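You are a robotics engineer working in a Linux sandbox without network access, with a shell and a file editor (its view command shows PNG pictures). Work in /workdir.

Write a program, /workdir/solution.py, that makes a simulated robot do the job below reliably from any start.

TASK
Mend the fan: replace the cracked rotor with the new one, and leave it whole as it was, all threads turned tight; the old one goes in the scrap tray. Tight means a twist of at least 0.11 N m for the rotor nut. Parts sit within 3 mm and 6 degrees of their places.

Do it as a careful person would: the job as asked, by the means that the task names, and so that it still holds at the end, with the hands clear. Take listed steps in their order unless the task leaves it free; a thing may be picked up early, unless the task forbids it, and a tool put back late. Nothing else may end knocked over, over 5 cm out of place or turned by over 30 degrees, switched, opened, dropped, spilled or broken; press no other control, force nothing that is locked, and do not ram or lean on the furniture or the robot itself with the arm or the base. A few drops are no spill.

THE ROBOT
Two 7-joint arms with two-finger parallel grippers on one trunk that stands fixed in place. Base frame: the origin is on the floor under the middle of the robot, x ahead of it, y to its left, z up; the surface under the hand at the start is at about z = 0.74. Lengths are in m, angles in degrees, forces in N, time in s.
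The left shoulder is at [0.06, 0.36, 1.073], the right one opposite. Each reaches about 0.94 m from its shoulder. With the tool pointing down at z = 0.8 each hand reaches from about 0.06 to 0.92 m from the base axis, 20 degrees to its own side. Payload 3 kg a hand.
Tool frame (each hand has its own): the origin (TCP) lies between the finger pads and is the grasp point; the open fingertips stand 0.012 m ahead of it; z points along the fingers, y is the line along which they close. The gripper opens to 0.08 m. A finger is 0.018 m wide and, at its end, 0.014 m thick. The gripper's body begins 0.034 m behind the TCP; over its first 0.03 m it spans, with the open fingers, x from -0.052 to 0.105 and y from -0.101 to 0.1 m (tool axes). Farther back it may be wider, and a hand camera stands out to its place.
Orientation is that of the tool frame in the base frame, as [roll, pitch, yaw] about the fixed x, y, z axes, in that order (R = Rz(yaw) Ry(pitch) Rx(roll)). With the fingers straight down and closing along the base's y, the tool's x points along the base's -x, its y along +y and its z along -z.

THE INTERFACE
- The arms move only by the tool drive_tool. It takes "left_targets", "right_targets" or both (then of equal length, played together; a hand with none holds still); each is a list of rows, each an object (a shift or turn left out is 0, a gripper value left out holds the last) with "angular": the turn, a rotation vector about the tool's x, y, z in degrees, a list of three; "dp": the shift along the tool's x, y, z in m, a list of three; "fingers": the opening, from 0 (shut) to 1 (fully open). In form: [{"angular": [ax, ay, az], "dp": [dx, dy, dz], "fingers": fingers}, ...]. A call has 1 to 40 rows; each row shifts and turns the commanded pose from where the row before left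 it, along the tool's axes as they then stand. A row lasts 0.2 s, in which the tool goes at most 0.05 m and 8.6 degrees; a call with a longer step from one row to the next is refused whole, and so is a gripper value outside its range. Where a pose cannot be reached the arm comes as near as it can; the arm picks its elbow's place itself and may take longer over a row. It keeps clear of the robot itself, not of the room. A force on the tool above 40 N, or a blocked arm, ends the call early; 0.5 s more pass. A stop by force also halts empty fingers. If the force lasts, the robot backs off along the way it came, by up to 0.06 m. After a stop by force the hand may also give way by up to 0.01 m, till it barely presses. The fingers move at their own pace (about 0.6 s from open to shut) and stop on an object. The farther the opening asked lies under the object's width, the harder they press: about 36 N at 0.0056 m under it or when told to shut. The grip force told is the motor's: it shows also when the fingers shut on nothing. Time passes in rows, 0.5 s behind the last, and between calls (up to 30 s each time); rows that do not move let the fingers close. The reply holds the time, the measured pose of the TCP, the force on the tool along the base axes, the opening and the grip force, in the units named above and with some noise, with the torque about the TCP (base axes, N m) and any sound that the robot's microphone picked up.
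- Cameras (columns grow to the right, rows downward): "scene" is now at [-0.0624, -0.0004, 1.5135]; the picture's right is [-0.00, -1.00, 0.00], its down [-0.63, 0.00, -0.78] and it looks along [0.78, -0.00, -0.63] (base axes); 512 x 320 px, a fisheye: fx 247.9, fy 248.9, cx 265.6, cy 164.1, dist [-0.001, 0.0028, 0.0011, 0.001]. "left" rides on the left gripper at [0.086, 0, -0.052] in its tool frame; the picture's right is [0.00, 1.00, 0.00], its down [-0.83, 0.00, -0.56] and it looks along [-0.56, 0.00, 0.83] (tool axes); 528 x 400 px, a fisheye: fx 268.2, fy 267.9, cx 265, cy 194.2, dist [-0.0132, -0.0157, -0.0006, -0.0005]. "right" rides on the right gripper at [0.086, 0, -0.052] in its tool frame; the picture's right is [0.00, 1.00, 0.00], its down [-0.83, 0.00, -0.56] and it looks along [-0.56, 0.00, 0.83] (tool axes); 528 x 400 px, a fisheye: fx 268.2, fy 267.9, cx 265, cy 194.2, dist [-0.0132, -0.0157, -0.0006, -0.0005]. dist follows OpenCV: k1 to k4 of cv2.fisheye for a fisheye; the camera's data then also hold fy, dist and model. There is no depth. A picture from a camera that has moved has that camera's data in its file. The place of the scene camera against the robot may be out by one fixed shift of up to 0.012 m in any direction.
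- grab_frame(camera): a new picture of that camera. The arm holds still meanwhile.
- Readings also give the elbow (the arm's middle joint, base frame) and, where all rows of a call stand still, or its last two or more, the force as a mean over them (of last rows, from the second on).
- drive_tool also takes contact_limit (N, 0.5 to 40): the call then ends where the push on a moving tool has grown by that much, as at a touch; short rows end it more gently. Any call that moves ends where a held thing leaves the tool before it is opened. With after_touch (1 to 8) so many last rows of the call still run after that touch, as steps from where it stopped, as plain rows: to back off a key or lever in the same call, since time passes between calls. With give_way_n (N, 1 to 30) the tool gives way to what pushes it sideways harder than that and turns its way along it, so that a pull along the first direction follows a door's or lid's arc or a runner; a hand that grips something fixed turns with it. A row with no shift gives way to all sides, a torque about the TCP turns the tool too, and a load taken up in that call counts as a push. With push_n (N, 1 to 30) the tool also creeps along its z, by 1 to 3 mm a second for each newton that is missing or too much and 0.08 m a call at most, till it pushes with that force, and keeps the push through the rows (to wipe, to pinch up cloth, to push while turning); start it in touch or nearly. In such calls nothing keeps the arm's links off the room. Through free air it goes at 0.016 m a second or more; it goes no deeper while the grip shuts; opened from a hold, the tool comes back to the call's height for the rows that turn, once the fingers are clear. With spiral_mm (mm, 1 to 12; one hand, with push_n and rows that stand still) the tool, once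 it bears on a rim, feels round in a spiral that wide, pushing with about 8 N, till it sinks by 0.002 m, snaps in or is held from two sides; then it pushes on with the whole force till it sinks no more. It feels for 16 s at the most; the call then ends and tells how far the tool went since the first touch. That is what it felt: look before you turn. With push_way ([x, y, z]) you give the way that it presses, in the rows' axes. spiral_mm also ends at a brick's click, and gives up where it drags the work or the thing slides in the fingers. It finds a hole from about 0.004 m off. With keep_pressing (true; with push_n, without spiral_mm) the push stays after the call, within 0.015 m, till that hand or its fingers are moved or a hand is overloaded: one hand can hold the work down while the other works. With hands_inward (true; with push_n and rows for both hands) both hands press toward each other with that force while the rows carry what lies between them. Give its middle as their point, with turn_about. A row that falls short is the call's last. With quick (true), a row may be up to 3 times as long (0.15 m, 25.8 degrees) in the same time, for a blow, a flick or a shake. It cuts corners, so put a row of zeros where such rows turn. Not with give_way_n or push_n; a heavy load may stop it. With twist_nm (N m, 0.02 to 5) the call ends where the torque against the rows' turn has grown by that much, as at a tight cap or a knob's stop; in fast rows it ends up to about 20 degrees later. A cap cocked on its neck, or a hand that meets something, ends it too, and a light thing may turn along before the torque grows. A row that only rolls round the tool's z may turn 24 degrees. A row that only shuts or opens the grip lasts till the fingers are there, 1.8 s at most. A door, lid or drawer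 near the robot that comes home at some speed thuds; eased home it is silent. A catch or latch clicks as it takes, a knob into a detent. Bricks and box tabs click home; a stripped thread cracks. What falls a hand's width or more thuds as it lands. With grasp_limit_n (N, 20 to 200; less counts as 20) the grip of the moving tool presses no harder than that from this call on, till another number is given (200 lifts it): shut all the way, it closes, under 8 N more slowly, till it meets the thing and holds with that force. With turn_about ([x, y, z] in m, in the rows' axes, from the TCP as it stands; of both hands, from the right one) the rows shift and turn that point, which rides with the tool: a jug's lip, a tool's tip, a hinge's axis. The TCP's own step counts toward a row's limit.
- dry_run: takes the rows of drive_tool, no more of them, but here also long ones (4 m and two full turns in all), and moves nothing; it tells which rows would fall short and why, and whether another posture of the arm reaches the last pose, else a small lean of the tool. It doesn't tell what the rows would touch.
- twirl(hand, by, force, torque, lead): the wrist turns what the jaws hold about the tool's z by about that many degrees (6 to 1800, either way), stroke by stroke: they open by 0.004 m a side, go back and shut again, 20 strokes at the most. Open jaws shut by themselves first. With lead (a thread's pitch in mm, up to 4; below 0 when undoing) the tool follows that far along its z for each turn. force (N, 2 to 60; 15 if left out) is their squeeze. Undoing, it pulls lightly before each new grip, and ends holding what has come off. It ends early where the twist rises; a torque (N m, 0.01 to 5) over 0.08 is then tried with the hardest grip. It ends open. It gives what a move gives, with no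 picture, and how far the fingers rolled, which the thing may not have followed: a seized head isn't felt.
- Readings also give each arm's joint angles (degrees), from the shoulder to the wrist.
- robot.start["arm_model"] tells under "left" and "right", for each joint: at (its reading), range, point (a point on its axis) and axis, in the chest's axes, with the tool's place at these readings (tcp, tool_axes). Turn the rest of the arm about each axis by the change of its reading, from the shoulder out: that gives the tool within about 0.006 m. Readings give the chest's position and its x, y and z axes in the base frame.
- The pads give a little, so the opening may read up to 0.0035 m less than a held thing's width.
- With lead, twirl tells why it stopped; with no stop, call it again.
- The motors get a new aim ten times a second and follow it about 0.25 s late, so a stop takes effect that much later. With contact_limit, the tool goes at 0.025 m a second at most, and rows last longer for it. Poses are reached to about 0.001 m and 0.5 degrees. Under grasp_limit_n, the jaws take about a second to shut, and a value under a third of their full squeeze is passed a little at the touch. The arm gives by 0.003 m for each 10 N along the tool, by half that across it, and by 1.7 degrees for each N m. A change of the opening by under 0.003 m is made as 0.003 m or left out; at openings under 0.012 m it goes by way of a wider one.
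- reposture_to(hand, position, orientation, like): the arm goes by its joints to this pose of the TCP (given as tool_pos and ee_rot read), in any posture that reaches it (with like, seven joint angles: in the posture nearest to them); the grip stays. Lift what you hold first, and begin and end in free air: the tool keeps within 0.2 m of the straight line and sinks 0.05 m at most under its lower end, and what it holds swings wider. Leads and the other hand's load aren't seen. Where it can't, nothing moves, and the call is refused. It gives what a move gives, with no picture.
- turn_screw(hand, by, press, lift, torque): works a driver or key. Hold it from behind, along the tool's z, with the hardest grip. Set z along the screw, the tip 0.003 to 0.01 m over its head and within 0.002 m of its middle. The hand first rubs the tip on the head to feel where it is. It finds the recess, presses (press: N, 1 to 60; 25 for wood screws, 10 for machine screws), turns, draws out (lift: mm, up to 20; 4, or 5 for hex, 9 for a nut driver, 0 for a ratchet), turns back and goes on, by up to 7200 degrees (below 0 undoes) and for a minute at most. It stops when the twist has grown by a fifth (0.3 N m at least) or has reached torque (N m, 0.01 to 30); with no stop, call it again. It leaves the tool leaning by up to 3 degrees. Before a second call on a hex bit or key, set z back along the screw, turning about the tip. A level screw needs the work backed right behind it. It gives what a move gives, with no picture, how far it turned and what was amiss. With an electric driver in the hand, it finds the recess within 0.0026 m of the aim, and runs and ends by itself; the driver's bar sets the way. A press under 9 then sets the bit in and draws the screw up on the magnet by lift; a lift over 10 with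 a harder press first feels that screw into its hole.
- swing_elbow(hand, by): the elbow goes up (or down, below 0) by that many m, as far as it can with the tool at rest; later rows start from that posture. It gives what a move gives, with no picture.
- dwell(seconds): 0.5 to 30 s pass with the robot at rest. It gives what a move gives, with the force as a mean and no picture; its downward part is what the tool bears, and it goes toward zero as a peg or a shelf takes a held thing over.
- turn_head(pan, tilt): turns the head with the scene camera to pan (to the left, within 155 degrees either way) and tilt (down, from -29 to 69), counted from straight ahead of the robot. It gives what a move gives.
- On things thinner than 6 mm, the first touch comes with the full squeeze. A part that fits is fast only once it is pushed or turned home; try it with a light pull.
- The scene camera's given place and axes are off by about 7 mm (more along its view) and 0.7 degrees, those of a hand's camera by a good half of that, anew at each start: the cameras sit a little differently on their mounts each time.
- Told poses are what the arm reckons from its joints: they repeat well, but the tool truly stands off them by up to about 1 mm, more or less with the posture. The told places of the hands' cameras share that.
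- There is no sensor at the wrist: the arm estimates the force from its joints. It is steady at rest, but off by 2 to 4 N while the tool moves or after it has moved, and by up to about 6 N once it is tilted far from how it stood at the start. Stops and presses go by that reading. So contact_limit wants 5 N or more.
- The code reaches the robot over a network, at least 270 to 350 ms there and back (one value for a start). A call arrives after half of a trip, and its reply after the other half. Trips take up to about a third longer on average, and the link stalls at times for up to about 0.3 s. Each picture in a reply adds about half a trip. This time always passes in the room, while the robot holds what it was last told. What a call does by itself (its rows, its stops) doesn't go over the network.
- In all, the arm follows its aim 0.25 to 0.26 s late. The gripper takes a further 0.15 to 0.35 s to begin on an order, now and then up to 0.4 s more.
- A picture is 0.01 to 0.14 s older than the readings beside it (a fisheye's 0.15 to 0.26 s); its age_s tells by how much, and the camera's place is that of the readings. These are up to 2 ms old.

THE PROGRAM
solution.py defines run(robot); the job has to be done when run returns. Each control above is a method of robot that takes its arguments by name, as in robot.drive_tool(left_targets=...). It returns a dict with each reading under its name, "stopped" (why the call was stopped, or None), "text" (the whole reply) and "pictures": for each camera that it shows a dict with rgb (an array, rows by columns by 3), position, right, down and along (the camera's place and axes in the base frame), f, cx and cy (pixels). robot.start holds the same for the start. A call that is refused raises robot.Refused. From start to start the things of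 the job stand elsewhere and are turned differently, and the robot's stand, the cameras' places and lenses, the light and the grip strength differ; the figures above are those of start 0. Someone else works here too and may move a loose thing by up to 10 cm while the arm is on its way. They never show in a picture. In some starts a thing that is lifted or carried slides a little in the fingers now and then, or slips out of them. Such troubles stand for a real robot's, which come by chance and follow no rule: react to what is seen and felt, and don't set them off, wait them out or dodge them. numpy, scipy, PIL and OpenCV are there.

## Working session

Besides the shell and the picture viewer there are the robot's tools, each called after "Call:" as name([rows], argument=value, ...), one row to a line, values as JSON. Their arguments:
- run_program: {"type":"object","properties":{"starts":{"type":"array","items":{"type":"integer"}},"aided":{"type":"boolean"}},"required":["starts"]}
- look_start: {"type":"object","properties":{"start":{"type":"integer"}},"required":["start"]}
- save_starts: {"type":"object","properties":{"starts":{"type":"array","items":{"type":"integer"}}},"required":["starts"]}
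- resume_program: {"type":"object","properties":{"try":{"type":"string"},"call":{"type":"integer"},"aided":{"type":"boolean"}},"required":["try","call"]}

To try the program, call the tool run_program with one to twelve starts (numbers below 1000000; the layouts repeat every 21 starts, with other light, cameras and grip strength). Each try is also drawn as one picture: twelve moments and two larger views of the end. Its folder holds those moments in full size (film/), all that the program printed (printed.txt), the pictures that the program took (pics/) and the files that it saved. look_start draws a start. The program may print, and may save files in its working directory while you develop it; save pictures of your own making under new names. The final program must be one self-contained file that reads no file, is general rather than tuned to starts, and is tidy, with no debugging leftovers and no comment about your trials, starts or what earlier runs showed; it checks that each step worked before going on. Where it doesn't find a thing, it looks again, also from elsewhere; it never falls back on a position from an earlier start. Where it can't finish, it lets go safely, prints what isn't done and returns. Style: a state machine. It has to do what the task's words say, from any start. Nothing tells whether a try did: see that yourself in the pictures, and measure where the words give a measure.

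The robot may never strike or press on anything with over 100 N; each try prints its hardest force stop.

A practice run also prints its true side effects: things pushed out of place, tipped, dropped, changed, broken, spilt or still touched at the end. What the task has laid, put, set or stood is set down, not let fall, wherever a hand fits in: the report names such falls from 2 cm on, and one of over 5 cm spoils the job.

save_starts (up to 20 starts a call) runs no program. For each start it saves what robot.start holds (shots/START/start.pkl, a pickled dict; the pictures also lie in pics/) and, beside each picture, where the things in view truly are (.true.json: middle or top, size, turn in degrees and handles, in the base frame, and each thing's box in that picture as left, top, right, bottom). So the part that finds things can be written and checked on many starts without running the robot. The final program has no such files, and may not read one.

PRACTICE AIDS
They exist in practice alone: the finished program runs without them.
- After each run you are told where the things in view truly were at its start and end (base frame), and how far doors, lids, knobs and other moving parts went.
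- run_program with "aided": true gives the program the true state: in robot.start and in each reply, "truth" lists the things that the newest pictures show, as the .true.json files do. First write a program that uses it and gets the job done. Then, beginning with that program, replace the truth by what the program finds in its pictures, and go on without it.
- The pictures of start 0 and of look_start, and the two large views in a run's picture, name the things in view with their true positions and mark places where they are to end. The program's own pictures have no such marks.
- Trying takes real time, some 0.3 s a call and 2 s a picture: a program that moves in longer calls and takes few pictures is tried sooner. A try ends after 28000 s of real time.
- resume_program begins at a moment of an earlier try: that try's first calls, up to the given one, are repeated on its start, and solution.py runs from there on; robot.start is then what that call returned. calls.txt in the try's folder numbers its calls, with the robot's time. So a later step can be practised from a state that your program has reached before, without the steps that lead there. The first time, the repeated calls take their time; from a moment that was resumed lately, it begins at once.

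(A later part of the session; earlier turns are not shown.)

Call:
run_program(starts=[0,1,2,3,5,6,7,8,9,10,11,12], aided=true)

```text
start 0: the program ran to its end; ended at 1193 s after 394 calls; force stops 0; side effects: none; picture: runs/024_start0/film.png
truly, at the start (base frame, m): new rotor middle [0.751, -0.03, 0.754], turned 89.0 degrees; front fan guard middle [0.699, 0.15, 0.901], turned -90.0 degrees; rotor nut middle [0.71, 0.15, 0.891], turned -90.0 degrees; guard clip middle [0.611, 0.15, 0.89], turned -90.0 degrees; guard clip middle [0.76, 0.064, 0.89], turned -90.0 degrees; guard clip middle [0.76, 0.236, 0.89], turned -90.0 degrees; cracked rotor middle [0.71, 0.143, 0.866], turned -90.0 degrees; scrap tray top [0.805, -0.25, 0.744], turned -90.0 degrees; scrap tray middle [0.805, -0.25, 0.752], turned -90.0 degrees; little desk fan middle [0.699, 0.15, 0.816], turned -90.0 degrees
truly, at the end (base frame, m): new rotor middle [0.716, 0.155, 0.866], turned 33.0 degrees; front fan guard middle [0.699, 0.151, 0.901], turned -88.0 degrees; rotor nut middle [0.71, 0.151, 0.891], turned 173.0 degrees; guard clip middle [0.611, 0.148, 0.89], turned -107.0 degrees; guard clip middle [0.762, 0.066, 0.89], turned -54.0 degrees; guard clip middle [0.757, 0.238, 0.89], turned -130.0 degrees; cracked rotor middle [0.802, -0.258, 0.758], turned -105.0 degrees; scrap tray top [0.805, -0.25, 0.744], turned -90.0 degrees; little desk fan middle [0.699, 0.151, 0.816], turned -89.0 degrees
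[118] DROP ('guard', 'out', 0.04, 0.9)
[122] While trying to lift the guard off: the guard slipped out of the fingers.
[394] The fan is mended and the cracked rotor is in the tray.

start 1: the program ran to its end; ended at 1547 s after 504 calls; force stops 0; side effects: none; picture: runs/024_start1/film.png
truly, at the start (base frame, m): new rotor middle [0.775, -0.111, 0.754], turned 13.0 degrees; front fan guard middle [0.749, 0.1, 0.901], turned -90.0 degrees; rotor nut middle [0.76, 0.1, 0.891], turned -90.0 degrees; guard clip middle [0.661, 0.1, 0.89], turned -90.0 degrees; guard clip middle [0.81, 0.014, 0.89], turned -90.0 degrees; guard clip middle [0.81, 0.186, 0.89], turned -90.0 degrees; cracked rotor middle [0.76, 0.093, 0.866], turned -90.0 degrees; scrap tray top [0.855, -0.3, 0.744], turned -90.0 degrees; little desk fan middle [0.749, 0.1, 0.816], turned -90.0 degrees
truly, at the end (base frame, m): new rotor middle [0.762, 0.102, 0.866], turned -1.0 degrees; front fan guard middle [0.744, 0.101, 0.901], turned -91.0 degrees; rotor nut middle [0.756, 0.102, 0.891], turned 138.0 degrees; guard clip middle [0.657, 0.103, 0.89], turned -123.0 degrees; guard clip middle [0.804, 0.015, 0.89], turned 94.0 degrees; guard clip middle [0.806, 0.187, 0.89], turned -7.0 degrees; cracked rotor middle [0.863, -0.3, 0.758], turned 0.0 degrees; scrap tray top [0.855, -0.3, 0.744], turned -90.0 degrees
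[149] DROP ('nut', 'out', 0.04, 0.9)
[153] While trying to take the nut off: the nut slipped out of the fingers.
[207] While trying to take the nut off: the fingers missed the nut.
[504] The fan is mended and the cracked rotor is in the tray.

start 2: the program ran to its end; ended at 1123 s after 393 calls; force stops 0; side effects: none; picture: runs/024_start2/film.png
truly, at the start (base frame, m): new rotor middle [0.755, -0.098, 0.754], turned 177.0 degrees; front fan guard middle [0.699, 0.1, 0.901], turned -90.0 degrees; rotor nut middle [0.71, 0.1, 0.891], turned -90.0 degrees; guard clip middle [0.611, 0.1, 0.89], turned -90.0 degrees; guard clip middle [0.76, 0.014, 0.89], turned -90.0 degrees; guard clip middle [0.76, 0.186, 0.89], turned -90.0 degrees; cracked rotor middle [0.71, 0.093, 0.866], turned -90.0 degrees; scrap tray top [0.805, -0.3, 0.744], turned -90.0 degrees; little desk fan middle [0.699, 0.1, 0.816], turned -90.0 degrees
truly, at the end (base frame, m): new rotor middle [0.704, 0.107, 0.866], turned 146.0 degrees; front fan guard middle [0.697, 0.104, 0.901], turned -95.0 degrees; rotor nut middle [0.709, 0.103, 0.891], turned 162.0 degrees; guard clip middle [0.611, 0.11, 0.89], turned -28.0 degrees; guard clip middle [0.752, 0.013, 0.89], turned -82.0 degrees; guard clip middle [0.766, 0.184, 0.89], turned 128.0 degrees; cracked rotor middle [0.804, -0.306, 0.758], turned -119.0 degrees; scrap tray top [0.805, -0.3, 0.744], turned -90.0 degrees; scrap tray middle [0.805, -0.3, 0.752], turned -90.0 degrees
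[58] DROP ('clip', 'out', 0.0, 0.93)
[62] While trying to pull the clips off: the clip slipped out of the fingers.
[393] The fan is mended and the cracked rotor is in the tray.

start 3: the program ran to its end; ended at 1144 s after 392 calls; force stops 0; side effects: none; picture: runs/024_start3/film.png
truly, at the start (base frame, m): new rotor middle [0.755, -0.103, 0.754], turned 121.0 degrees; front fan guard middle [0.699, 0.1, 0.901], turned -90.0 degrees; rotor nut middle [0.71, 0.1, 0.891], turned -90.0 degrees; guard clip middle [0.611, 0.1, 0.89], turned -90.0 degrees; guard clip middle [0.76, 0.014, 0.89], turned -90.0 degrees; guard clip middle [0.76, 0.186, 0.89], turned -90.0 degrees; cracked rotor middle [0.71, 0.093, 0.866], turned -90.0 degrees; scrap tray top [0.805, -0.3, 0.744], turned -90.0 degrees; little desk fan middle [0.699, 0.1, 0.816], turned -90.0 degrees
truly, at the end (base frame, m): new rotor middle [0.71, 0.107, 0.866], turned 87.0 degrees; front fan guard middle [0.699, 0.098, 0.901], turned -82.0 degrees; rotor nut middle [0.71, 0.1, 0.891], turned -136.0 degrees; guard clip middle [0.612, 0.085, 0.89], turned -105.0 degrees; guard clip middle [0.772, 0.022, 0.89], turned -127.0 degrees; guard clip middle [0.747, 0.192, 0.89], turned -115.0 degrees; cracked rotor middle [0.81, -0.304, 0.758], turned -60.0 degrees; scrap tray top [0.805, -0.3, 0.744], turned -90.0 degrees; scrap tray middle [0.805, -0.3, 0.752], turned -90.0 degrees
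[140] DROP ('nut', 'out', 0.0, 0.935)
[144] While trying to take the nut off: the nut slipped out of the fingers.
[392] The fan is mended and the cracked rotor is in the tray.

start 5: the program ran to its end; ended at 1394 s after 483 calls; force stops 0; side effects: none; picture: runs/024_start5/film.png
truly, at the start (base frame, m): new rotor middle [0.697, 0.005, 0.754], turned -99.0 degrees; front fan guard middle [0.699, 0.2, 0.901], turned -90.0 degrees; rotor nut middle [0.71, 0.2, 0.891], turned -90.0 degrees; guard clip middle [0.611, 0.2, 0.89], turned -90.0 degrees; guard clip middle [0.76, 0.114, 0.89], turned -90.0 degrees; guard clip middle [0.76, 0.286, 0.89], turned -90.0 degrees; cracked rotor middle [0.71, 0.193, 0.866], turned -90.0 degrees; scrap tray top [0.805, -0.2, 0.744], turned -90.0 degrees; little desk fan middle [0.699, 0.2, 0.816], turned -90.0 degrees; scrap tray middle [0.805, -0.2, 0.752], turned -90.0 degrees
truly, at the end (base frame, m): new rotor middle [0.689, 0.218, 0.866], turned 141.0 degrees; front fan guard middle [0.684, 0.214, 0.901], turned -99.0 degrees; rotor nut middle [0.696, 0.213, 0.891], turned 112.0 degrees; guard clip middle [0.598, 0.228, 0.89], turned -129.0 degrees; guard clip middle [0.732, 0.121, 0.89], turned -87.0 degrees; guard clip middle [0.757, 0.291, 0.89], turned 14.0 degrees; cracked rotor middle [0.8, -0.203, 0.758], turned -164.0 degrees; scrap tray top [0.805, -0.2, 0.744], turned -90.0 degrees; little desk fan middle [0.685, 0.215, 0.816], turned -98.0 degrees
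[192] DROP ('nut', 'in', 0.05, 0.9)
[196] While trying to turn the nut on tight: the nut slipped out of the fingers.
[422] While trying to press the clips home: the clip is no longer where it was.
[483] The fan is mended and the cracked rotor is in the tray.

start 6: the program ran to its end; ended at 1201 s after 395 calls; force stops 0; side effects: none; picture: runs/024_start6/film.png
truly, at the start (base frame, m): new rotor middle [0.695, -0.092, 0.754], turned 88.0 degrees; front fan guard middle [0.749, 0.1, 0.901], turned -90.0 degrees; rotor nut middle [0.76, 0.1, 0.891], turned -90.0 degrees; guard clip middle [0.661, 0.1, 0.89], turned -90.0 degrees; guard clip middle [0.81, 0.014, 0.89], turned -90.0 degrees; guard clip middle [0.81, 0.186, 0.89], turned -90.0 degrees; cracked rotor middle [0.76, 0.093, 0.866], turned -90.0 degrees; scrap tray top [0.855, -0.3, 0.744], turned -90.0 degrees; little desk fan middle [0.749, 0.1, 0.816], turned -90.0 degrees; scrap tray middle [0.855, -0.3, 0.752], turned -90.0 degrees
truly, at the end (base frame, m): new rotor middle [0.752, 0.101, 0.866], turned 146.0 degrees; front fan guard middle [0.746, 0.098, 0.901], turned -95.0 degrees; rotor nut middle [0.758, 0.098, 0.891], turned -40.0 degrees; guard clip middle [0.659, 0.107, 0.89], turned 89.0 degrees; guard clip middle [0.799, 0.008, 0.89], turned 85.0 degrees; guard clip middle [0.815, 0.178, 0.89], turned 82.0 degrees; cracked rotor middle [0.85, -0.295, 0.758], turned 150.0 degrees; scrap tray top [0.855, -0.3, 0.744], turned -90.0 degrees
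[149] DROP ('cr', 'out', 0.1, 0.9)
[153] While trying to take the cracked rotor off: the cracked rotor slipped out of the fingers.
[395] The fan is mended and the cracked rotor is in the tray.

start 7: the program ran to its end; ended at 1197 s after 408 calls; force stops 0; side effects: none; picture: runs/024_start7/film.png
truly, at the start (base frame, m): new rotor middle [0.817, -0.01, 0.754], turned -73.0 degrees; front fan guard middle [0.699, 0.2, 0.901], turned -90.0 degrees; rotor nut middle [0.71, 0.2, 0.891], turned -90.0 degrees; guard clip middle [0.611, 0.2, 0.89], turned -90.0 degrees; guard clip middle [0.76, 0.114, 0.89], turned -90.0 degrees; guard clip middle [0.76, 0.286, 0.89], turned -90.0 degrees; cracked rotor middle [0.71, 0.193, 0.866], turned -90.0 degrees; scrap tray top [0.805, -0.2, 0.744], turned -90.0 degrees; little desk fan middle [0.699, 0.2, 0.816], turned -90.0 degrees
truly, at the end (base frame, m): new rotor middle [0.702, 0.203, 0.866], turned 152.0 degrees; front fan guard middle [0.697, 0.199, 0.901], turned -88.0 degrees; rotor nut middle [0.708, 0.199, 0.891], turned 8.0 degrees; guard clip middle [0.609, 0.196, 0.89], turned -113.0 degrees; guard clip middle [0.76, 0.114, 0.89], turned -82.0 degrees; guard clip middle [0.756, 0.286, 0.89], turned 11.0 degrees; cracked rotor middle [0.798, -0.202, 0.758], turned -165.0 degrees; scrap tray top [0.805, -0.2, 0.744], turned -90.0 degrees; little desk fan middle [0.698, 0.198, 0.816], turned -89.0 degrees
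[187] DROP ('new', 'in', 0.03, 0.9)
[191] While trying to put the new rotor on: the new rotor slipped out of the fingers.
[408] The fan is mended and the cracked rotor is in the tray.

start 8: the program ran to its end; ended at 1079 s after 370 calls; force stops 0; side effects: none; picture: runs/024_start8/film.png
truly, at the start (base frame, m): new rotor middle [0.843, -0.075, 0.754], turned -93.0 degrees; front fan guard middle [0.699, 0.15, 0.901], turned -90.0 degrees; rotor nut middle [0.71, 0.15, 0.891], turned -90.0 degrees; guard clip middle [0.611, 0.15, 0.89], turned -90.0 degrees; guard clip middle [0.76, 0.064, 0.89], turned -90.0 degrees; guard clip middle [0.76, 0.236, 0.89], turned -90.0 degrees; cracked rotor middle [0.71, 0.143, 0.866], turned -90.0 degrees; scrap tray top [0.805, -0.25, 0.744], turned -90.0 degrees; little desk fan middle [0.699, 0.15, 0.816], turned -90.0 degrees
truly, at the end (base frame, m): new rotor middle [0.708, 0.142, 0.866], turned -91.0 degrees; front fan guard middle [0.696, 0.15, 0.901], turned -92.0 degrees; rotor nut middle [0.707, 0.15, 0.891], turned 163.0 degrees; guard clip middle [0.608, 0.152, 0.89], turned -99.0 degrees; guard clip middle [0.754, 0.063, 0.89], turned -74.0 degrees; guard clip middle [0.759, 0.234, 0.89], turned -105.0 degrees; cracked rotor middle [0.803, -0.258, 0.758], turned -105.0 degrees; scrap tray top [0.805, -0.25, 0.744], turned -90.0 degrees; little desk fan middle [0.697, 0.15, 0.816], turned -92.0 degrees
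[117] DROP ('guard', 'out', 0.0, 0.96)
[121] While trying to lift the guard off: the guard slipped out of the fingers.
[370] The fan is mended and the cracked rotor is in the tray.

start 9: the program ran to its end; ended at 1155 s after 383 calls; force stops 0; side effects: none; picture: runs/024_start9/film.png
truly, at the start (base frame, m): new rotor middle [0.811, -0.11, 0.754], turned 77.0 degrees; front fan guard middle [0.699, 0.1, 0.901], turned -90.0 degrees; rotor nut middle [0.71, 0.1, 0.891], turned -90.0 degrees; guard clip middle [0.611, 0.1, 0.89], turned -90.0 degrees; guard clip middle [0.76, 0.014, 0.89], turned -90.0 degrees; guard clip middle [0.76, 0.186, 0.89], turned -90.0 degrees; cracked rotor middle [0.71, 0.093, 0.866], turned -90.0 degrees; scrap tray top [0.805, -0.3, 0.744], turned -90.0 degrees; little desk fan middle [0.699, 0.1, 0.816], turned -90.0 degrees
truly, at the end (base frame, m): new rotor middle [0.702, 0.104, 0.866], turned 150.0 degrees; front fan guard middle [0.713, 0.091, 0.901], turned 29.0 degrees; rotor nut middle [0.709, 0.101, 0.891], turned 167.0 degrees; guard clip middle [0.757, 0.014, 0.89], turned -161.0 degrees; guard clip middle [0.61, 0.103, 0.89], turned -117.0 degrees; guard clip middle [0.76, 0.186, 0.89], turned 148.0 degrees; cracked rotor middle [0.801, -0.308, 0.758], turned -105.0 degrees; scrap tray top [0.805, -0.3, 0.744], turned -90.0 degrees; scrap tray middle [0.805, -0.3, 0.752], turned -90.0 degrees
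[115] DROP ('guard', 'out', 0.1, 0.9)
[119] While trying to lift the guard off: the guard slipped out of the fingers.
[383] The fan is mended and the cracked rotor is in the tray.

start 10: the program ran to its end; ended at 1203 s after 412 calls; force stops 0; side effects: none; picture: runs/024_start10/film.png
truly, at the start (base frame, m): new rotor middle [0.831, -0.064, 0.754], turned 172.0 degrees; front fan guard middle [0.699, 0.15, 0.901], turned -90.0 degrees; rotor nut middle [0.71, 0.15, 0.891], turned -90.0 degrees; guard clip middle [0.611, 0.15, 0.89], turned -90.0 degrees; guard clip middle [0.76, 0.064, 0.89], turned -90.0 degrees; guard clip middle [0.76, 0.236, 0.89], turned -90.0 degrees; cracked rotor middle [0.71, 0.143, 0.866], turned -90.0 degrees; scrap tray top [0.805, -0.25, 0.744], turned -90.0 degrees; little desk fan middle [0.699, 0.15, 0.816], turned -90.0 degrees
truly, at the end (base frame, m): new rotor middle [0.702, 0.154, 0.866], turned 153.0 degrees; front fan guard middle [0.715, 0.141, 0.901], turned 31.0 degrees; rotor nut middle [0.709, 0.151, 0.891], turned 61.0 degrees; guard clip middle [0.756, 0.238, 0.89], turned 131.0 degrees; guard clip middle [0.61, 0.148, 0.89], turned -29.0 degrees; guard clip middle [0.761, 0.067, 0.89], turned 167.0 degrees; cracked rotor middle [0.801, -0.258, 0.758], turned -104.0 degrees; scrap tray top [0.805, -0.25, 0.744], turned -90.0 degrees; little desk fan middle [0.698, 0.151, 0.816], turned -88.0 degrees
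[244] DROP ('guard', 'in', 0.1, 0.9)
[248] While trying to put the guard back: the guard slipped out of the fingers.
[412] The fan is mended and the cracked rotor is in the tray.

start 11: the program ran to its end; ended at 1293 s after 434 calls; force stops 0; side effects: none; picture: runs/024_start11/film.png
truly, at the start (base frame, m): new rotor middle [0.804, -0.042, 0.754], turned 179.0 degrees; front fan guard middle [0.749, 0.15, 0.901], turned -90.0 degrees; rotor nut middle [0.76, 0.15, 0.891], turned -90.0 degrees; guard clip middle [0.661, 0.15, 0.89], turned -90.0 degrees; guard clip middle [0.81, 0.064, 0.89], turned -90.0 degrees; guard clip middle [0.81, 0.236, 0.89], turned -90.0 degrees; cracked rotor middle [0.76, 0.143, 0.866], turned -90.0 degrees; scrap tray top [0.855, -0.25, 0.744], turned -90.0 degrees; little desk fan middle [0.749, 0.15, 0.816], turned -90.0 degrees
truly, at the end (base frame, m): new rotor middle [0.753, 0.152, 0.866], turned 147.0 degrees; front fan guard middle [0.748, 0.149, 0.901], turned -94.0 degrees; rotor nut middle [0.759, 0.149, 0.891], turned 54.0 degrees; guard clip middle [0.66, 0.156, 0.89], turned -25.0 degrees; guard clip middle [0.803, 0.06, 0.89], turned -75.0 degrees; guard clip middle [0.814, 0.231, 0.89], turned 5.0 degrees; cracked rotor middle [0.851, -0.252, 0.758], turned -165.0 degrees; scrap tray top [0.855, -0.25, 0.744], turned -90.0 degrees
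[205] DROP ('nut', 'in', 0.1, 0.9)
[209] While trying to turn the nut on tight: the nut slipped out of the fingers.
[305] While trying to put the guard back: the fingers missed the guard.
[434] The fan is mended and the cracked rotor is in the tray.

start 12: the program ran to its end; ended at 1770 s after 575 calls; force stops 0; side effects: none; picture: runs/024_start12/film.png
truly, at the start (base frame, m): new rotor middle [0.765, -0.092, 0.754], turned -2.0 degrees; front fan guard middle [0.699, 0.1, 0.901], turned -90.0 degrees; rotor nut middle [0.71, 0.1, 0.891], turned -90.0 degrees; guard clip middle [0.611, 0.1, 0.89], turned -90.0 degrees; guard clip middle [0.76, 0.014, 0.89], turned -90.0 degrees; guard clip middle [0.76, 0.186, 0.89], turned -90.0 degrees; cracked rotor middle [0.71, 0.093, 0.866], turned -90.0 degrees; scrap tray top [0.805, -0.3, 0.744], turned -90.0 degrees; little desk fan middle [0.699, 0.1, 0.816], turned -90.0 degrees
truly, at the end (base frame, m): new rotor middle [0.709, 0.093, 0.866], turned -92.0 degrees; front fan guard middle [0.698, 0.1, 0.901], turned -92.0 degrees; rotor nut middle [0.709, 0.1, 0.891], turned -178.0 degrees; guard clip middle [0.66, 0.29, 0.749], turned -136.0 degrees; guard clip middle [0.983, 0.517, 0.748], turned -29.0 degrees; guard clip middle [0.621, 0.352, 0.749], turned -46.0 degrees; cracked rotor middle [0.806, -0.308, 0.758], turned -105.0 degrees; scrap tray top [0.805, -0.3, 0.744], turned -90.0 degrees; scrap tray middle [0.805, -0.3, 0.752], turned -90.0 degrees
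[262] DROP ('clip', 'in', 0.1, 0.9)
[266] While trying to press the clips home: the clip slipped out of the fingers.
[341] While trying to press the clips home: the clip is lost.
[417] While trying to press the clips home: the clip is lost.
[493] While trying to press the clips home: the clip is lost.
[526] While trying to press the clips home: the clip is out of reach.
[542] While trying to press the clips home: the clip is out of reach.
[558] While trying to press the clips home: the clip is out of reach.
[574] While trying to press the clips home: the clip is out of reach.
[575] Not done: press the clips home; lay the cracked rotor in the scrap tray.
```

```bash
cd /workdir && wc -l src/* && cat src/a_geometry.py src/b_shapes.py src/c_vision.py
```

```text
   86 src/a_geometry.py
  118 src/b_shapes.py
  284 src/c_vision.py
  173 src/d_reach.py
  180 src/e_arm.py
  323 src/f_bench.py
  127 src/g_rescue.py
  292 src/h_job.py
 1583 total
"""Mend the fan: take off clips, guard and nut, swap the rotor, and put it all back."""
import copy
import itertools
import math
from dataclasses import dataclass
from enum import Enum

import cv2
import numpy as np
from scipy.spatial.distance import cdist
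from scipy.spatial.transform import Rotation

# ---------------------------------------------------------------- geometry

UP = np.array([0.0, 0.0, 1.0])
TABLE = 0.74


def unit(v):
    return v / np.maximum(np.linalg.norm(v, axis=-1, keepdims=True), 1e-9)


def polar(radius, degrees, z=0.0):
    return np.array([radius * math.cos(math.radians(degrees)), radius * math.sin(math.radians(degrees)), z])


def bearing(v):
    return math.degrees(math.atan2(v[1], v[0]))


def wrap(degrees, period=360.0):
    return (degrees + period / 2) % period - period / 2


def rotation(vector):
    """The matrix of a rotation vector given in degrees."""
    return cv2.Rodrigues(np.radians(np.asarray(vector, float)))[0]


def spin(degrees):
    return rotation(UP * degrees)


def apart(a, b):
    """The level distance between two points."""
    return math.hypot(a[0] - b[0], a[1] - b[1])


class Pose:
    """A position p and a rotation matrix R."""

    def __init__(self, p=(0.0, 0.0, 0.0), R=np.eye(3)):
        self.p, self.R = np.array(p, float), R

    def __matmul__(self, other):
        return Pose(self(other.p), self.R @ other.R)

    def __call__(self, points):
        return np.asarray(points) @ self.R.T + self.p

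    def __add__(self, shift):
        return Pose(self.p + shift, self.R)

    def inverse(self):
        return Pose(-self.p @ self.R, self.R.T)

    def at(self, z):
        return Pose([self.p[0], self.p[1], z], self.R)

    def nudged(self, step):
        """Shifted by step[:3] and turned about its own origin by step[3:]."""
        return Pose(self.p + step[:3], rotation(step[3:]) @ self.R)

    @property
    def yaw(self):
        return bearing([self.R[0, 0] + self.R[1, 1], self.R[1, 0] - self.R[0, 1]])

    @property
    def tilt(self):
        return math.degrees(math.acos(np.clip(self.R[2, 2], -1, 1)))


def upright(point, z, yaw=0.0):
    return Pose([point[0], point[1], z], spin(yaw))


# ---------------------------------------------------------------- the parts

def ring(radius, z, count=36):
    return np.array([polar(radius, a, z) for a in np.linspace(0, 360, count, endpoint=False)])


def lathe(*profile, count=36):
    """Points of a round body with the given (radius, height) profile."""
    return np.vstack([ring(radius, z, count) for radius, z in profile])


def square(half, z, corner=0.0):
    """Points round a square with rounded corners."""
    side = [(half, y, z) for y in np.linspace(corner - half, half - corner, 7)]
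    side.append(polar((half - corner) * 2 ** 0.5 + corner, 45, z))
    return np.vstack([np.array(side) @ spin(a).T for a in (0, 90, 180, 270)])


def threefold(points):
    return [np.asarray(points) @ spin(a).T for a in (0, 120, 240)]


@dataclass(eq=False)
class Kind:
    """What is known of a kind of thing, in a frame at the middle of its underside."""
    shape: list           # convex pieces (tint, points); a piece with no tint only hides grey ones
    marks: list           # (tint, level points, weight): where that tint is, or is not, seen from above
    bulk: list            # columns (x, y, radius, top) that a hand keeps clear of
    period: float = 0.0   # the turn after which it looks the same; 0 if round
    grip: float = 0.0     # the height of the TCP in an upright grip
    width: float = 0.0    # the opening that holds it

    @property
    def hull(self):
        return np.vstack([points for _, points in self.shape])

    @property
    def height(self):
        return self.hull[:, 2].max()

    @property
    def radius(self):
        return max(math.hypot(x, y) + radius for x, y, radius, _ in self.bulk)

    @property
    def small(self):
        return self.radius < 0.02

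    def columns(self, pose):
        return [(*pose((x, y, 0))[:2], radius, pose.p[2] + top) for x, y, radius, top in self.bulk]


ROTOR_SEAT, GUARD_SEAT, NUT_SEAT, CLIP_SEAT, SHAFT_TOP, STUD_TOP = 0.112, 0.137, 0.140, 0.141, 0.151, 0.155
CLIP_HEIGHT, LUG_WIDTH, TRAY_FLOOR = 0.0177, 0.023, TABLE + 0.004
THREAD_PITCH_MM, TIGHT = 1.25, 0.11
STUDS = [polar(0.0988, a) for a in (180, 60, -60)]
FINGER = [(0.0135, -0.001, 0.015), (-0.012, -0.001, 0.017), (-0.034, 0.008, 0.036)]
BLADE = np.array([(16.5, -10, 3.6), (35.4, -27.7, 2.4), (47, -33.7, 3), (59.2, -31, 4.7), (69.3, -16.1, 7.3),
                  (71.1, 0, 9.7), (69.3, 16.1, 12), (59.2, 31, 14.5), (47, 33.7, 16), (35.4, 27.7, 16.3),
                  (17.3, 10.2, 15.1)]) / 1000


def rim(low, high):
    """The grey ring, with its three lugs, where the guard meets the fan."""
    return ([('grey', lathe((0.088, low), (0.088, high), count=120))]
            + [('grey', lathe((0.0119, low + 0.0005), (0.0119, high)) + stud) for stud in STUDS])


def lug_marks(z):
    return [('grey', np.vstack([ring(0.008, z, 6) + stud for stud in STUDS]), 0.5), ('grey', ring(0.102, z, 18), -0.5)]


def lug_bulk(top):
    return [(stud[0], stud[1], 0.012, top) for stud in STUDS]


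def dome(z):
    return [('green', lathe((0.0209, z + 0.0332), (0.0209, z + 0.045), (0.019, z + 0.047))),
            (None, lathe((0.08, z + 0.006), (0.081, z + 0.024), (0.068, z + 0.032)))]


def dome_bulk(z):
    return [(0, 0, 0.088, z + 0.004), (0, 0, 0.082, z + 0.032), (0, 0, 0.05, z + 0.035), (0, 0, 0.021, z + 0.047)]


def knob_marks(z):
    return [('green', ring(0.012, z + 0.043, 8), 0.6), ('green', ring(0.04, z + 0.043, 12), -0.6)]


def rotor(tint):
    blades = np.vstack(threefold([polar(r, a, 0.01) for r in (0.032, 0.048, 0.063) for a in (-26, -13, 0, 13, 26)]))
    gaps = threefold([polar(r, a, 0.01) for r in (0.045, 0.065) for a in (48, 60, 72)])
    around = np.vstack([ring(0.08, 0.01, 18), *gaps])
    return Kind([(tint, points) for points in [lathe((0.019, 0), (0.019, 0.028)), *threefold(BLADE)]],
                [(tint, blades, 1), (tint, around, -1)], [(0, 0, 0.072, 0.016), (0, 0, 0.019, 0.028)],
                period=120, grip=0.029, width=0.037)


OLD_ROTOR, NEW_ROTOR = rotor('ochre'), rotor('blue')
CLIP = Kind([('red', lathe((0.0079, 0), (0.0079, 0.016), (0.0063, CLIP_HEIGHT)))],
            [('red', ring(0.004, 0.009, 6), 1), ('red', ring(0.022, 0.009, 12), -1)],
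            [(0, 0, 0.008, 0.018)], grip=0.02, width=0.015)
NUT = Kind([('cream', lathe((0.0152, 0), (0.0152, 0.0156), (0.012, 0.0192), (0.006, 0.022)))],
           [('cream', ring(0.009, 0.014, 8), 1), ('cream', ring(0.03, 0.014, 12), -1)],
           [(0, 0, 0.015, 0.022)], grip=0.0155, width=0.029)
GUARD = Kind(rim(0, 0.004) + dome(0), knob_marks(0) + lug_marks(0.004),
             dome_bulk(0) + lug_bulk(0.004), period=120, grip=0.0485, width=0.041)
TRAY = Kind([('grey', np.vstack([square(0.083, 0, 0.011), square(0.083, 0.025, 0.011)]))],
            [('grey', square(0.072, 0.012), 1), ('grey', square(0.1, 0.012), -1)], [(0, 0, 0.112, 0.025)], period=90)
OPEN_FAN = Kind(rim(0.131, GUARD_SEAT),
                [('grey', ring(0.085, 0.136), 0.7), ('grey', ring(0.094, 0.136), -0.5), *lug_marks(0.136)],
                [(0, 0, 0.088, 0.09), (0, 0, 0.005, SHAFT_TOP), *lug_bulk(0.152),
                 *[(x, y, 0.004, top) for x, y, top in ring(0.085, GUARD_SEAT)]], period=120)
SHUT_FAN = Kind(rim(0.131, CLIP_SEAT) + dome(GUARD_SEAT),
                [*knob_marks(GUARD_SEAT), *lug_marks(CLIP_SEAT), ('red', np.array(STUDS) + UP * 0.15, 0.6)],
                dome_bulk(GUARD_SEAT) + lug_bulk(0.16), period=120)


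# ---------------------------------------------------------------- vision

def ramp(value, low, high):
    return np.clip((value - low) / (high - low), 0, 1)


# How well a pixel fits a colour, from the logarithms of its red and its blue over its green.
TINTS = {
    'red': lambda r, b: ramp(r, 0.33, 0.6),
    'green': lambda r, b: ramp(-r, 0.08, 0.25) * ramp(-b, -0.15, -0.03),
    'blue': lambda r, b: ramp(b, 0.06, 0.22),
    'ochre': lambda r, b: ramp(-b - r, 0.08, 0.24) * ramp(r, 0.0, 0.08),
    'cream': lambda r, b: ramp(-r, -0.15, -0.09) * ramp(r, -0.16, -0.08) * (0.2 + 0.8 * ramp(r - b, 0.01, 0.08)),
    'grey': lambda r, b: ramp(b - r, -0.26, -0.1) * ramp(r, -0.22, -0.12),
    'wood': lambda r, b: ramp(r, 0.06, 0.12) * ramp(-r, -0.5, -0.4) * ramp(b + r, -0.2, -0.12) * ramp(-b, 0.02, 0.08),
}
EDGE_COLOURS = np.array([[0.2, 0.35, 0.1], [1.0, -1.0, 0.0], [0.4, 0.4, -0.8]], np.float32)


def sample(image, uv):
    uv = np.asarray(uv, np.float32)
    return cv2.remap(image, uv[..., 0], uv[..., 1], cv2.INTER_LINEAR)


class View:
    """A hand camera's picture, with the place it was taken from."""

    def __init__(self, picture, tool, opening, mount):
        self.picture, self.tool = picture, tool
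        axes = np.column_stack([picture[key] for key in ('right', 'down', 'along')])
        self.told = Pose(picture['position'], Rotation.from_matrix(axes).as_matrix())
        self.camera, self.calibrated = self.told @ (mount or Pose()), mount is not None
        rgb = np.asarray(picture['rgb'], np.float32)
        height, width = rgb.shape[:2]
        housing = rgb[-16:, np.r_[width // 5:width * 3 // 10, width * 7 // 10:width * 4 // 5]]
        white = np.median(housing.reshape(-1, 3), axis=0) + 1
        rgb = rgb * (white[1] / white)
        self.colours = rgb @ EDGE_COLOURS.T
        logs = np.log(cv2.GaussianBlur(rgb, (0, 0), 0.8) + 4)
        self.chroma = logs[..., 0] - logs[..., 1], logs[..., 2] - logs[..., 1]
        self.tints = {}
        self.clear = self.unhidden(height, width, opening)

    def unhidden(self, height, width, opening):
        """1 where neither the lens barrel nor the gripper hides the scene."""
        mask = np.zeros((height, width), np.float32)
        cv2.circle(mask, (round(self.picture['cx']), round(self.picture['cy'])), round(self.picture['f']), 1, -1)
        edge = self.project(self.tool([(0.034, y, -0.031) for y in np.linspace(-0.1, 0.1, 15)]))
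        cv2.fillPoly(mask, [np.vstack([edge, [(width, height), (0, height)]]).astype(np.int32)], 0)
        for side in (-1, 1):
            for section in zip(FINGER[:-1], FINGER[1:]):
                corners = [(x, side * (opening / 2 + y), z)
                           for z, inner, outer in section for y in (inner, outer) for x in (-0.0105, 0.0105)]
                cv2.fillConvexPoly(mask, cv2.convexHull(self.project(self.tool(corners)).astype(np.int32)), 0)
        return mask

    def in_tool_frame(self):
        view = copy.copy(self)
        view.camera = self.tool.inverse() @ self.camera
        return view

    def tint(self, name):
        if name not in self.tints:
            self.tints[name] = TINTS[name](*self.chroma).astype(np.float32)
        return self.tints[name]

    def project(self, points, camera=None):
        camera, lens = camera or self.camera, self.picture
        local = (points - camera.p) @ camera.R
        across = np.maximum(np.hypot(local[..., 0], local[..., 1]), 1e-9)
        angle = np.arctan2(across, local[..., 2])
        bent = angle * np.polyval([*lens['dist'][::-1], 1], np.minimum(angle, 1.3) ** 2)
        return local[..., :2] * (bent / across)[..., None] * [lens['f'], lens['fy']] + [lens['cx'], lens['cy']]

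    def from_above(self, tint, cells, z):
        """A tint as it lies on a level grid at height z, and where that grid is seen."""
        uv = self.project(cells + UP * z)
        seen = sample(self.clear, uv)
        return sample(self.tint(tint), uv) * seen, seen

    def outline(self, shape, pose, spacing=3.0):
        """Points along a shape's visible silhouette: in its frame, in the picture, their normals and tints."""
        loops = []
        for tint, points in shape:
            rays = unit(pose(points) - self.camera.p)
            middle = unit(rays.mean(axis=0))
            right = unit(np.cross(middle, self.camera.R[:, 1] + 1e-4))
            flat = np.column_stack([rays @ right, rays @ np.cross(middle, right)]) / (rays @ middle)[:, None]
            order = cv2.convexHull(flat.astype(np.float32), returnPoints=False)[:, 0]
            loop = points[np.append(order, order[0])]
            length = np.append(0, np.linalg.norm(np.diff(self.project(pose(loop)), axis=0), axis=1).cumsum())
            stops = np.linspace(0, length[-1], int(np.clip(length[-1] / spacing, 12, 300)), endpoint=False)
            loop = np.column_stack([np.interp(stops, length, column) for column in loop.T])
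            loops.append((tint, loop, self.project(pose(loop))))
        found = []
        for tint, loop, uv in loops:
            if tint is None:
                continue
            free = self.clear.copy()
            for other, _, cover in loops:
                if cover is not uv and (other == tint or tint == 'grey'):
                    cv2.fillPoly(free, [cover.round().astype(np.int32)], 0)
            along = unit(np.roll(uv, -1, axis=0) - np.roll(uv, 1, axis=0))
            normal = np.column_stack([along[:, 1], -along[:, 0]])
            seen = sample(free, [uv, uv + 2 * normal]).min(axis=0) > 0.99
            if seen.any():
                found.append((tint, loop[seen], uv[seen], normal[seen]))
        return found

    def edges(self, shape, pose, reach):
        """For points of the silhouette, the edge found within reach pixels and how sure it is."""
        steps = np.arange(-reach - 1.5, reach + 1.6, 0.5)
        found = [np.zeros((0, 8))]
        for tint, points, uv, normal in self.outline(shape, pose):
            line = uv[:, None] + steps[:, None] * normal[:, None]
            beside = normal[:, None, ::-1] * [1, -1]
            inside = sum(sample(self.tint(tint), line + k * beside) for k in (-1, 0, 1)) / 3
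            if reach > 3:
                slope = inside[:, :-4] - inside[:, 4:]
                sure = ramp(slope.max(axis=1), 0.15, 0.45)
            else:
                colour = sum(sample(self.colours, line + k * beside) for k in (-1, 0, 1)) / 3
                contrast = colour[:, :4].mean(axis=1) - colour[:, -4:].mean(axis=1)
                level = np.einsum('nkc,nc->nk', colour, unit(contrast))
                slope = level[:, :-4] + level[:, 1:-3] - level[:, 3:-1] - level[:, 4:]
                sure = ramp(slope.max(axis=1), 5, 20) * ramp(inside[:, :5].max(axis=1), 0.1, 0.5)
            offsets = steps[2:-2]
            peak = 1 + (slope * (1 - 0.4 * (offsets / offsets[-1]) ** 2))[:, 1:-1].argmax(axis=1)
            before, top, after = (slope[np.arange(len(uv)), peak + k] for k in (-1, 0, 1))
            shift = offsets[peak] + np.clip(0.25 * (after - before) / np.maximum(2 * top - before - after, 1e-6), -0.5, 0.5)
            found.append(np.column_stack([points, uv + shift[:, None] * normal, normal, sure]))
        return np.split(np.vstack(found), [3, 5, 7], axis=1)


# How far a fit may shift (m) and turn (degrees) a thing, or a camera on its mount.
STANDING = np.array([0.01, 0.01, 0, 0, 0, 10])
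ROUGH = np.array([0.01, 0.01, 0.005, 0, 0, 10])
GRIPPED = np.array([0.003, 0.0005, 0.0002, 0.3, 0.3, 4])
SLID = np.array([0.0004, 0.0004, 0.003, 1, 1.5, 4])
MOUNT = np.array([0.004, 0.004, 0.004, 0.4, 0.4, 0.4])


def fit(views, shape, pose, slack, mount=None, reaches=(9, 6, 4, 2.5, 1.5, 1.5)):
    """Lay a shape's silhouette on the edges in the views, and correct the camera's mount too if one is given.

    Gives the pose, the share of the silhouette that lies on edges, and the mount.
    """
    scale = np.concatenate([slack, MOUNT * (mount is not None)])
    loose = np.flatnonzero(scale)
    state = np.zeros(12)

    def misses(state, edges):
        step = state * scale
        moved, seat = pose.nudged(step[:6]), mount and mount.nudged(step[6:])
        return np.concatenate([((view.project(moved(points), seat and view.told @ seat) - uv) * normal).sum(axis=1)
                               for view, (points, uv, normal, _) in zip(views, edges)])

    for reach in reaches:
        edges = [view.edges(shape, pose.nudged((state * scale)[:6]), reach) for view in views]
        sure = np.concatenate([edge[3][:, 0] for edge in edges])
        if len(sure) < 12:
            return pose, 0.0, mount
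        for _ in range(3):
            miss = misses(state, edges)
            slopes = np.column_stack([(misses(state + 0.01 * np.eye(12)[k], edges) - miss) / 0.01 for k in loose])
            weight = sure / (1 + (miss / (0.4 * reach)) ** 2) ** 2 / reach ** 2
            normal = slopes.T @ (slopes * weight[:, None]) + np.eye(len(loose))
            state[loose] -= np.linalg.solve(normal, slopes.T @ (miss * weight) + state[loose])
        for view in views if mount else ():
            view.camera = view.told @ mount.nudged((state * scale)[6:])
    step = state * scale
    return pose.nudged(step[:6]), np.mean((sure > 0.3) & (np.abs(misses(state, edges)) < 0.9)), mount and mount.nudged(step[6:])


def grid(middle, radius, cell):
    steps = np.arange(-round(radius / cell), round(radius / cell) + 1) * cell
    x, y = np.meshgrid(middle[0] + steps, middle[1] + steps, indexing='ij')
    return np.stack([x, y, np.zeros_like(x)], axis=-1)


def guesses(view, kind, near, radius, z, cell=0.003):
    """The likeliest upright poses at height z within radius of a point, going by the kind's marks."""
    margin = math.ceil(0.15 / cell)
    cells = grid(near, radius + margin * cell, cell)
    inner = cells[margin:-margin, margin:-margin]
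    size = len(inner)
    yaws = np.arange(0, kind.period or 1, 6)
    score = np.zeros((len(yaws), size, size), np.float32)
    for tint, points, weight in kind.marks:
        image, seen = view.from_above(tint, cells, z + points[0, 2])
        image = (image + 0.4 * (1 - seen)) * (weight / len(points))
        for layer, yaw in zip(score, yaws):
            for i, j, _ in (points @ spin(yaw).T / cell).round().astype(int) + margin:
                layer += image[i:i + size, j:j + size]
    best = score.max(axis=0)
    for _ in range(5):
        i, j = np.unravel_index(best.argmax(), best.shape)
        if best[i, j] < 0.25:
            return
        yield upright(inner[i, j], z, yaws[score[:, i, j].argmax()])
        best[np.linalg.norm(inner - inner[i, j], axis=-1) < 0.02] = 0


def find(view, kind, expected, radius):
    """Poses in which things of a kind stand upright, as high as expected and within radius of it; the nearest first."""
    found = []
    for guess in [expected, *guesses(view, kind, expected.p, radius, expected.p[2])]:
        for slack in (STANDING, ROUGH) if view.calibrated else (ROUGH,):
            pose, match, _ = fit([view], kind.shape, guess, slack)
            around = view.project(pose(np.vstack([points for _, points, _ in kind.marks])))
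            if match > (0.5 if sample(view.clear, [around]).mean() > 0.75 else 0.75 if guess is expected else 1):
                found.append((apart(pose.p, expected.p) - 0.1 * match, pose.at(expected.p[2])))
                break
    return [pose for _, pose in sorted(found, key=lambda entry: entry[0])]


def tumbled_guesses(views, kind, near, radius, cell=0.004):
    """The likeliest poses, at any height and turned any way, within radius of a point; the best first."""
    cells, heights = grid(near, radius + kind.radius, cell), np.arange(TABLE - 0.02, TABLE + 0.24, cell)
    volumes = {}
    for tint in {tint for tint, _, _ in kind.marks}:
        total, seen = sum(np.stack([view.from_above(tint, cells, z) for z in heights], axis=-1) for view in views)
        volumes[tint] = total / np.maximum(seen, len(views) - 1)
    corner, last = cells[0, 0] + UP * heights[0], np.array(total.shape) - 1
    hull, marks = kind.hull[::4], kind.marks
    if kind.small:
        middle = hull.mean(axis=0)
        marks = [(marks[0][0], middle + (hull - middle) * scale, weight) for scale, weight in ((0.75, 1), (1.5, -1))]

    def merit(p, R):
        score = -50 * np.maximum(TABLE - 0.003 - p[:, 2] - (R[:, 2] @ hull.T).min(axis=1), 0)
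        for tint, points, weight in marks:
            index = np.clip((p[:, None] + points @ R.swapaxes(1, 2) - corner) / cell + 0.5, 0, last).astype(int)
            score += weight * volumes[tint][tuple(index.T)].mean(axis=0)
        return score

    random = np.random.default_rng(0)
    tint, points, _ = marks[0]
    odds = volumes[tint].astype(float).ravel() ** 6 + 1e-12
    voxels = np.column_stack(np.unravel_index(random.choice(len(odds), 150000, p=odds / odds.sum()), total.shape))
    R = Rotation.random(len(voxels), random).as_matrix()
    p = corner + voxels * cell - np.einsum('nij,nj->ni', R, random.choice(points, len(R)))
    for count, shift in [(4000, 0.006)] * 12 + [(1500, 0.002)] * 12:
        score = merit(p, R)
        keep = score.argsort()[::-1][:count]
        p, R, score = p[keep], R[keep], score[keep]
        trial = (p + random.normal(0, shift, p.shape),
                 Rotation.from_rotvec(random.normal(0, 20 * shift, p.shape)).as_matrix() @ R)
        better = merit(*trial) > score
        p[better], R[better] = trial[0][better], trial[1][better]
    middles = p + R @ points.mean(axis=0)
    for _ in range(30):
        best = score.argmax()
        if score[best] < 0.15:
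            return
        yield Pose(p[best], R[best])
        close = np.linalg.norm(middles - middles[best], axis=1) < 0.02
        score[close] -= np.where(R[close, :, 2] @ R[best, :, 2] > 0.8, 1, 0.02)


def bore_down(views, kind, pose):
    """A small part's pose, turned end over end if the dark bore shows at its top or is missing from its underside."""
    evidence = 0.0
    for view, (z, facing) in itertools.product(views, ((0, -1), (kind.height, 1))):
        square_on = facing * unit(view.camera.p - pose(UP * z)) @ pose.R[:, 2]
        bore, wall = (np.median(sample(view.colours, [view.project(pose(ring(radius, z)))])[..., 0])
                      for radius in (0.0015, 0.0055))
        evidence += facing * ramp(square_on, 0.2, 0.6) * (1 - 2 * ramp((wall + 2) / (bore + 2), 1.12, 1.36))
    return pose if evidence >= 0 else pose @ Pose(UP * kind.height, rotation([180, 0, 0]))


def find_tumbled(views, kind, near, radius):
    """Poses in which things of a kind lie any way up within radius of a point, seen from all round; the best first."""
    found, slack = [], np.repeat([0.004, 0.3 / kind.radius], 3)
    for guess in tumbled_guesses(views, kind, near, radius):
        pose, match, _ = fit(views, kind.shape, guess, slack, reaches=(12, 9, 6, 4, 4, 2.5, 1.5, 1.5))
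        if kind.small and match > 0.2:
            pose, match, _ = fit(views, kind.shape, bore_down(views, kind, pose), slack)
            pose = bore_down(views, kind, pose)
        if match > 0.45:
            found.append((match, pose))
    return [pose for _, pose in sorted(found, key=lambda entry: -entry[0])]
```

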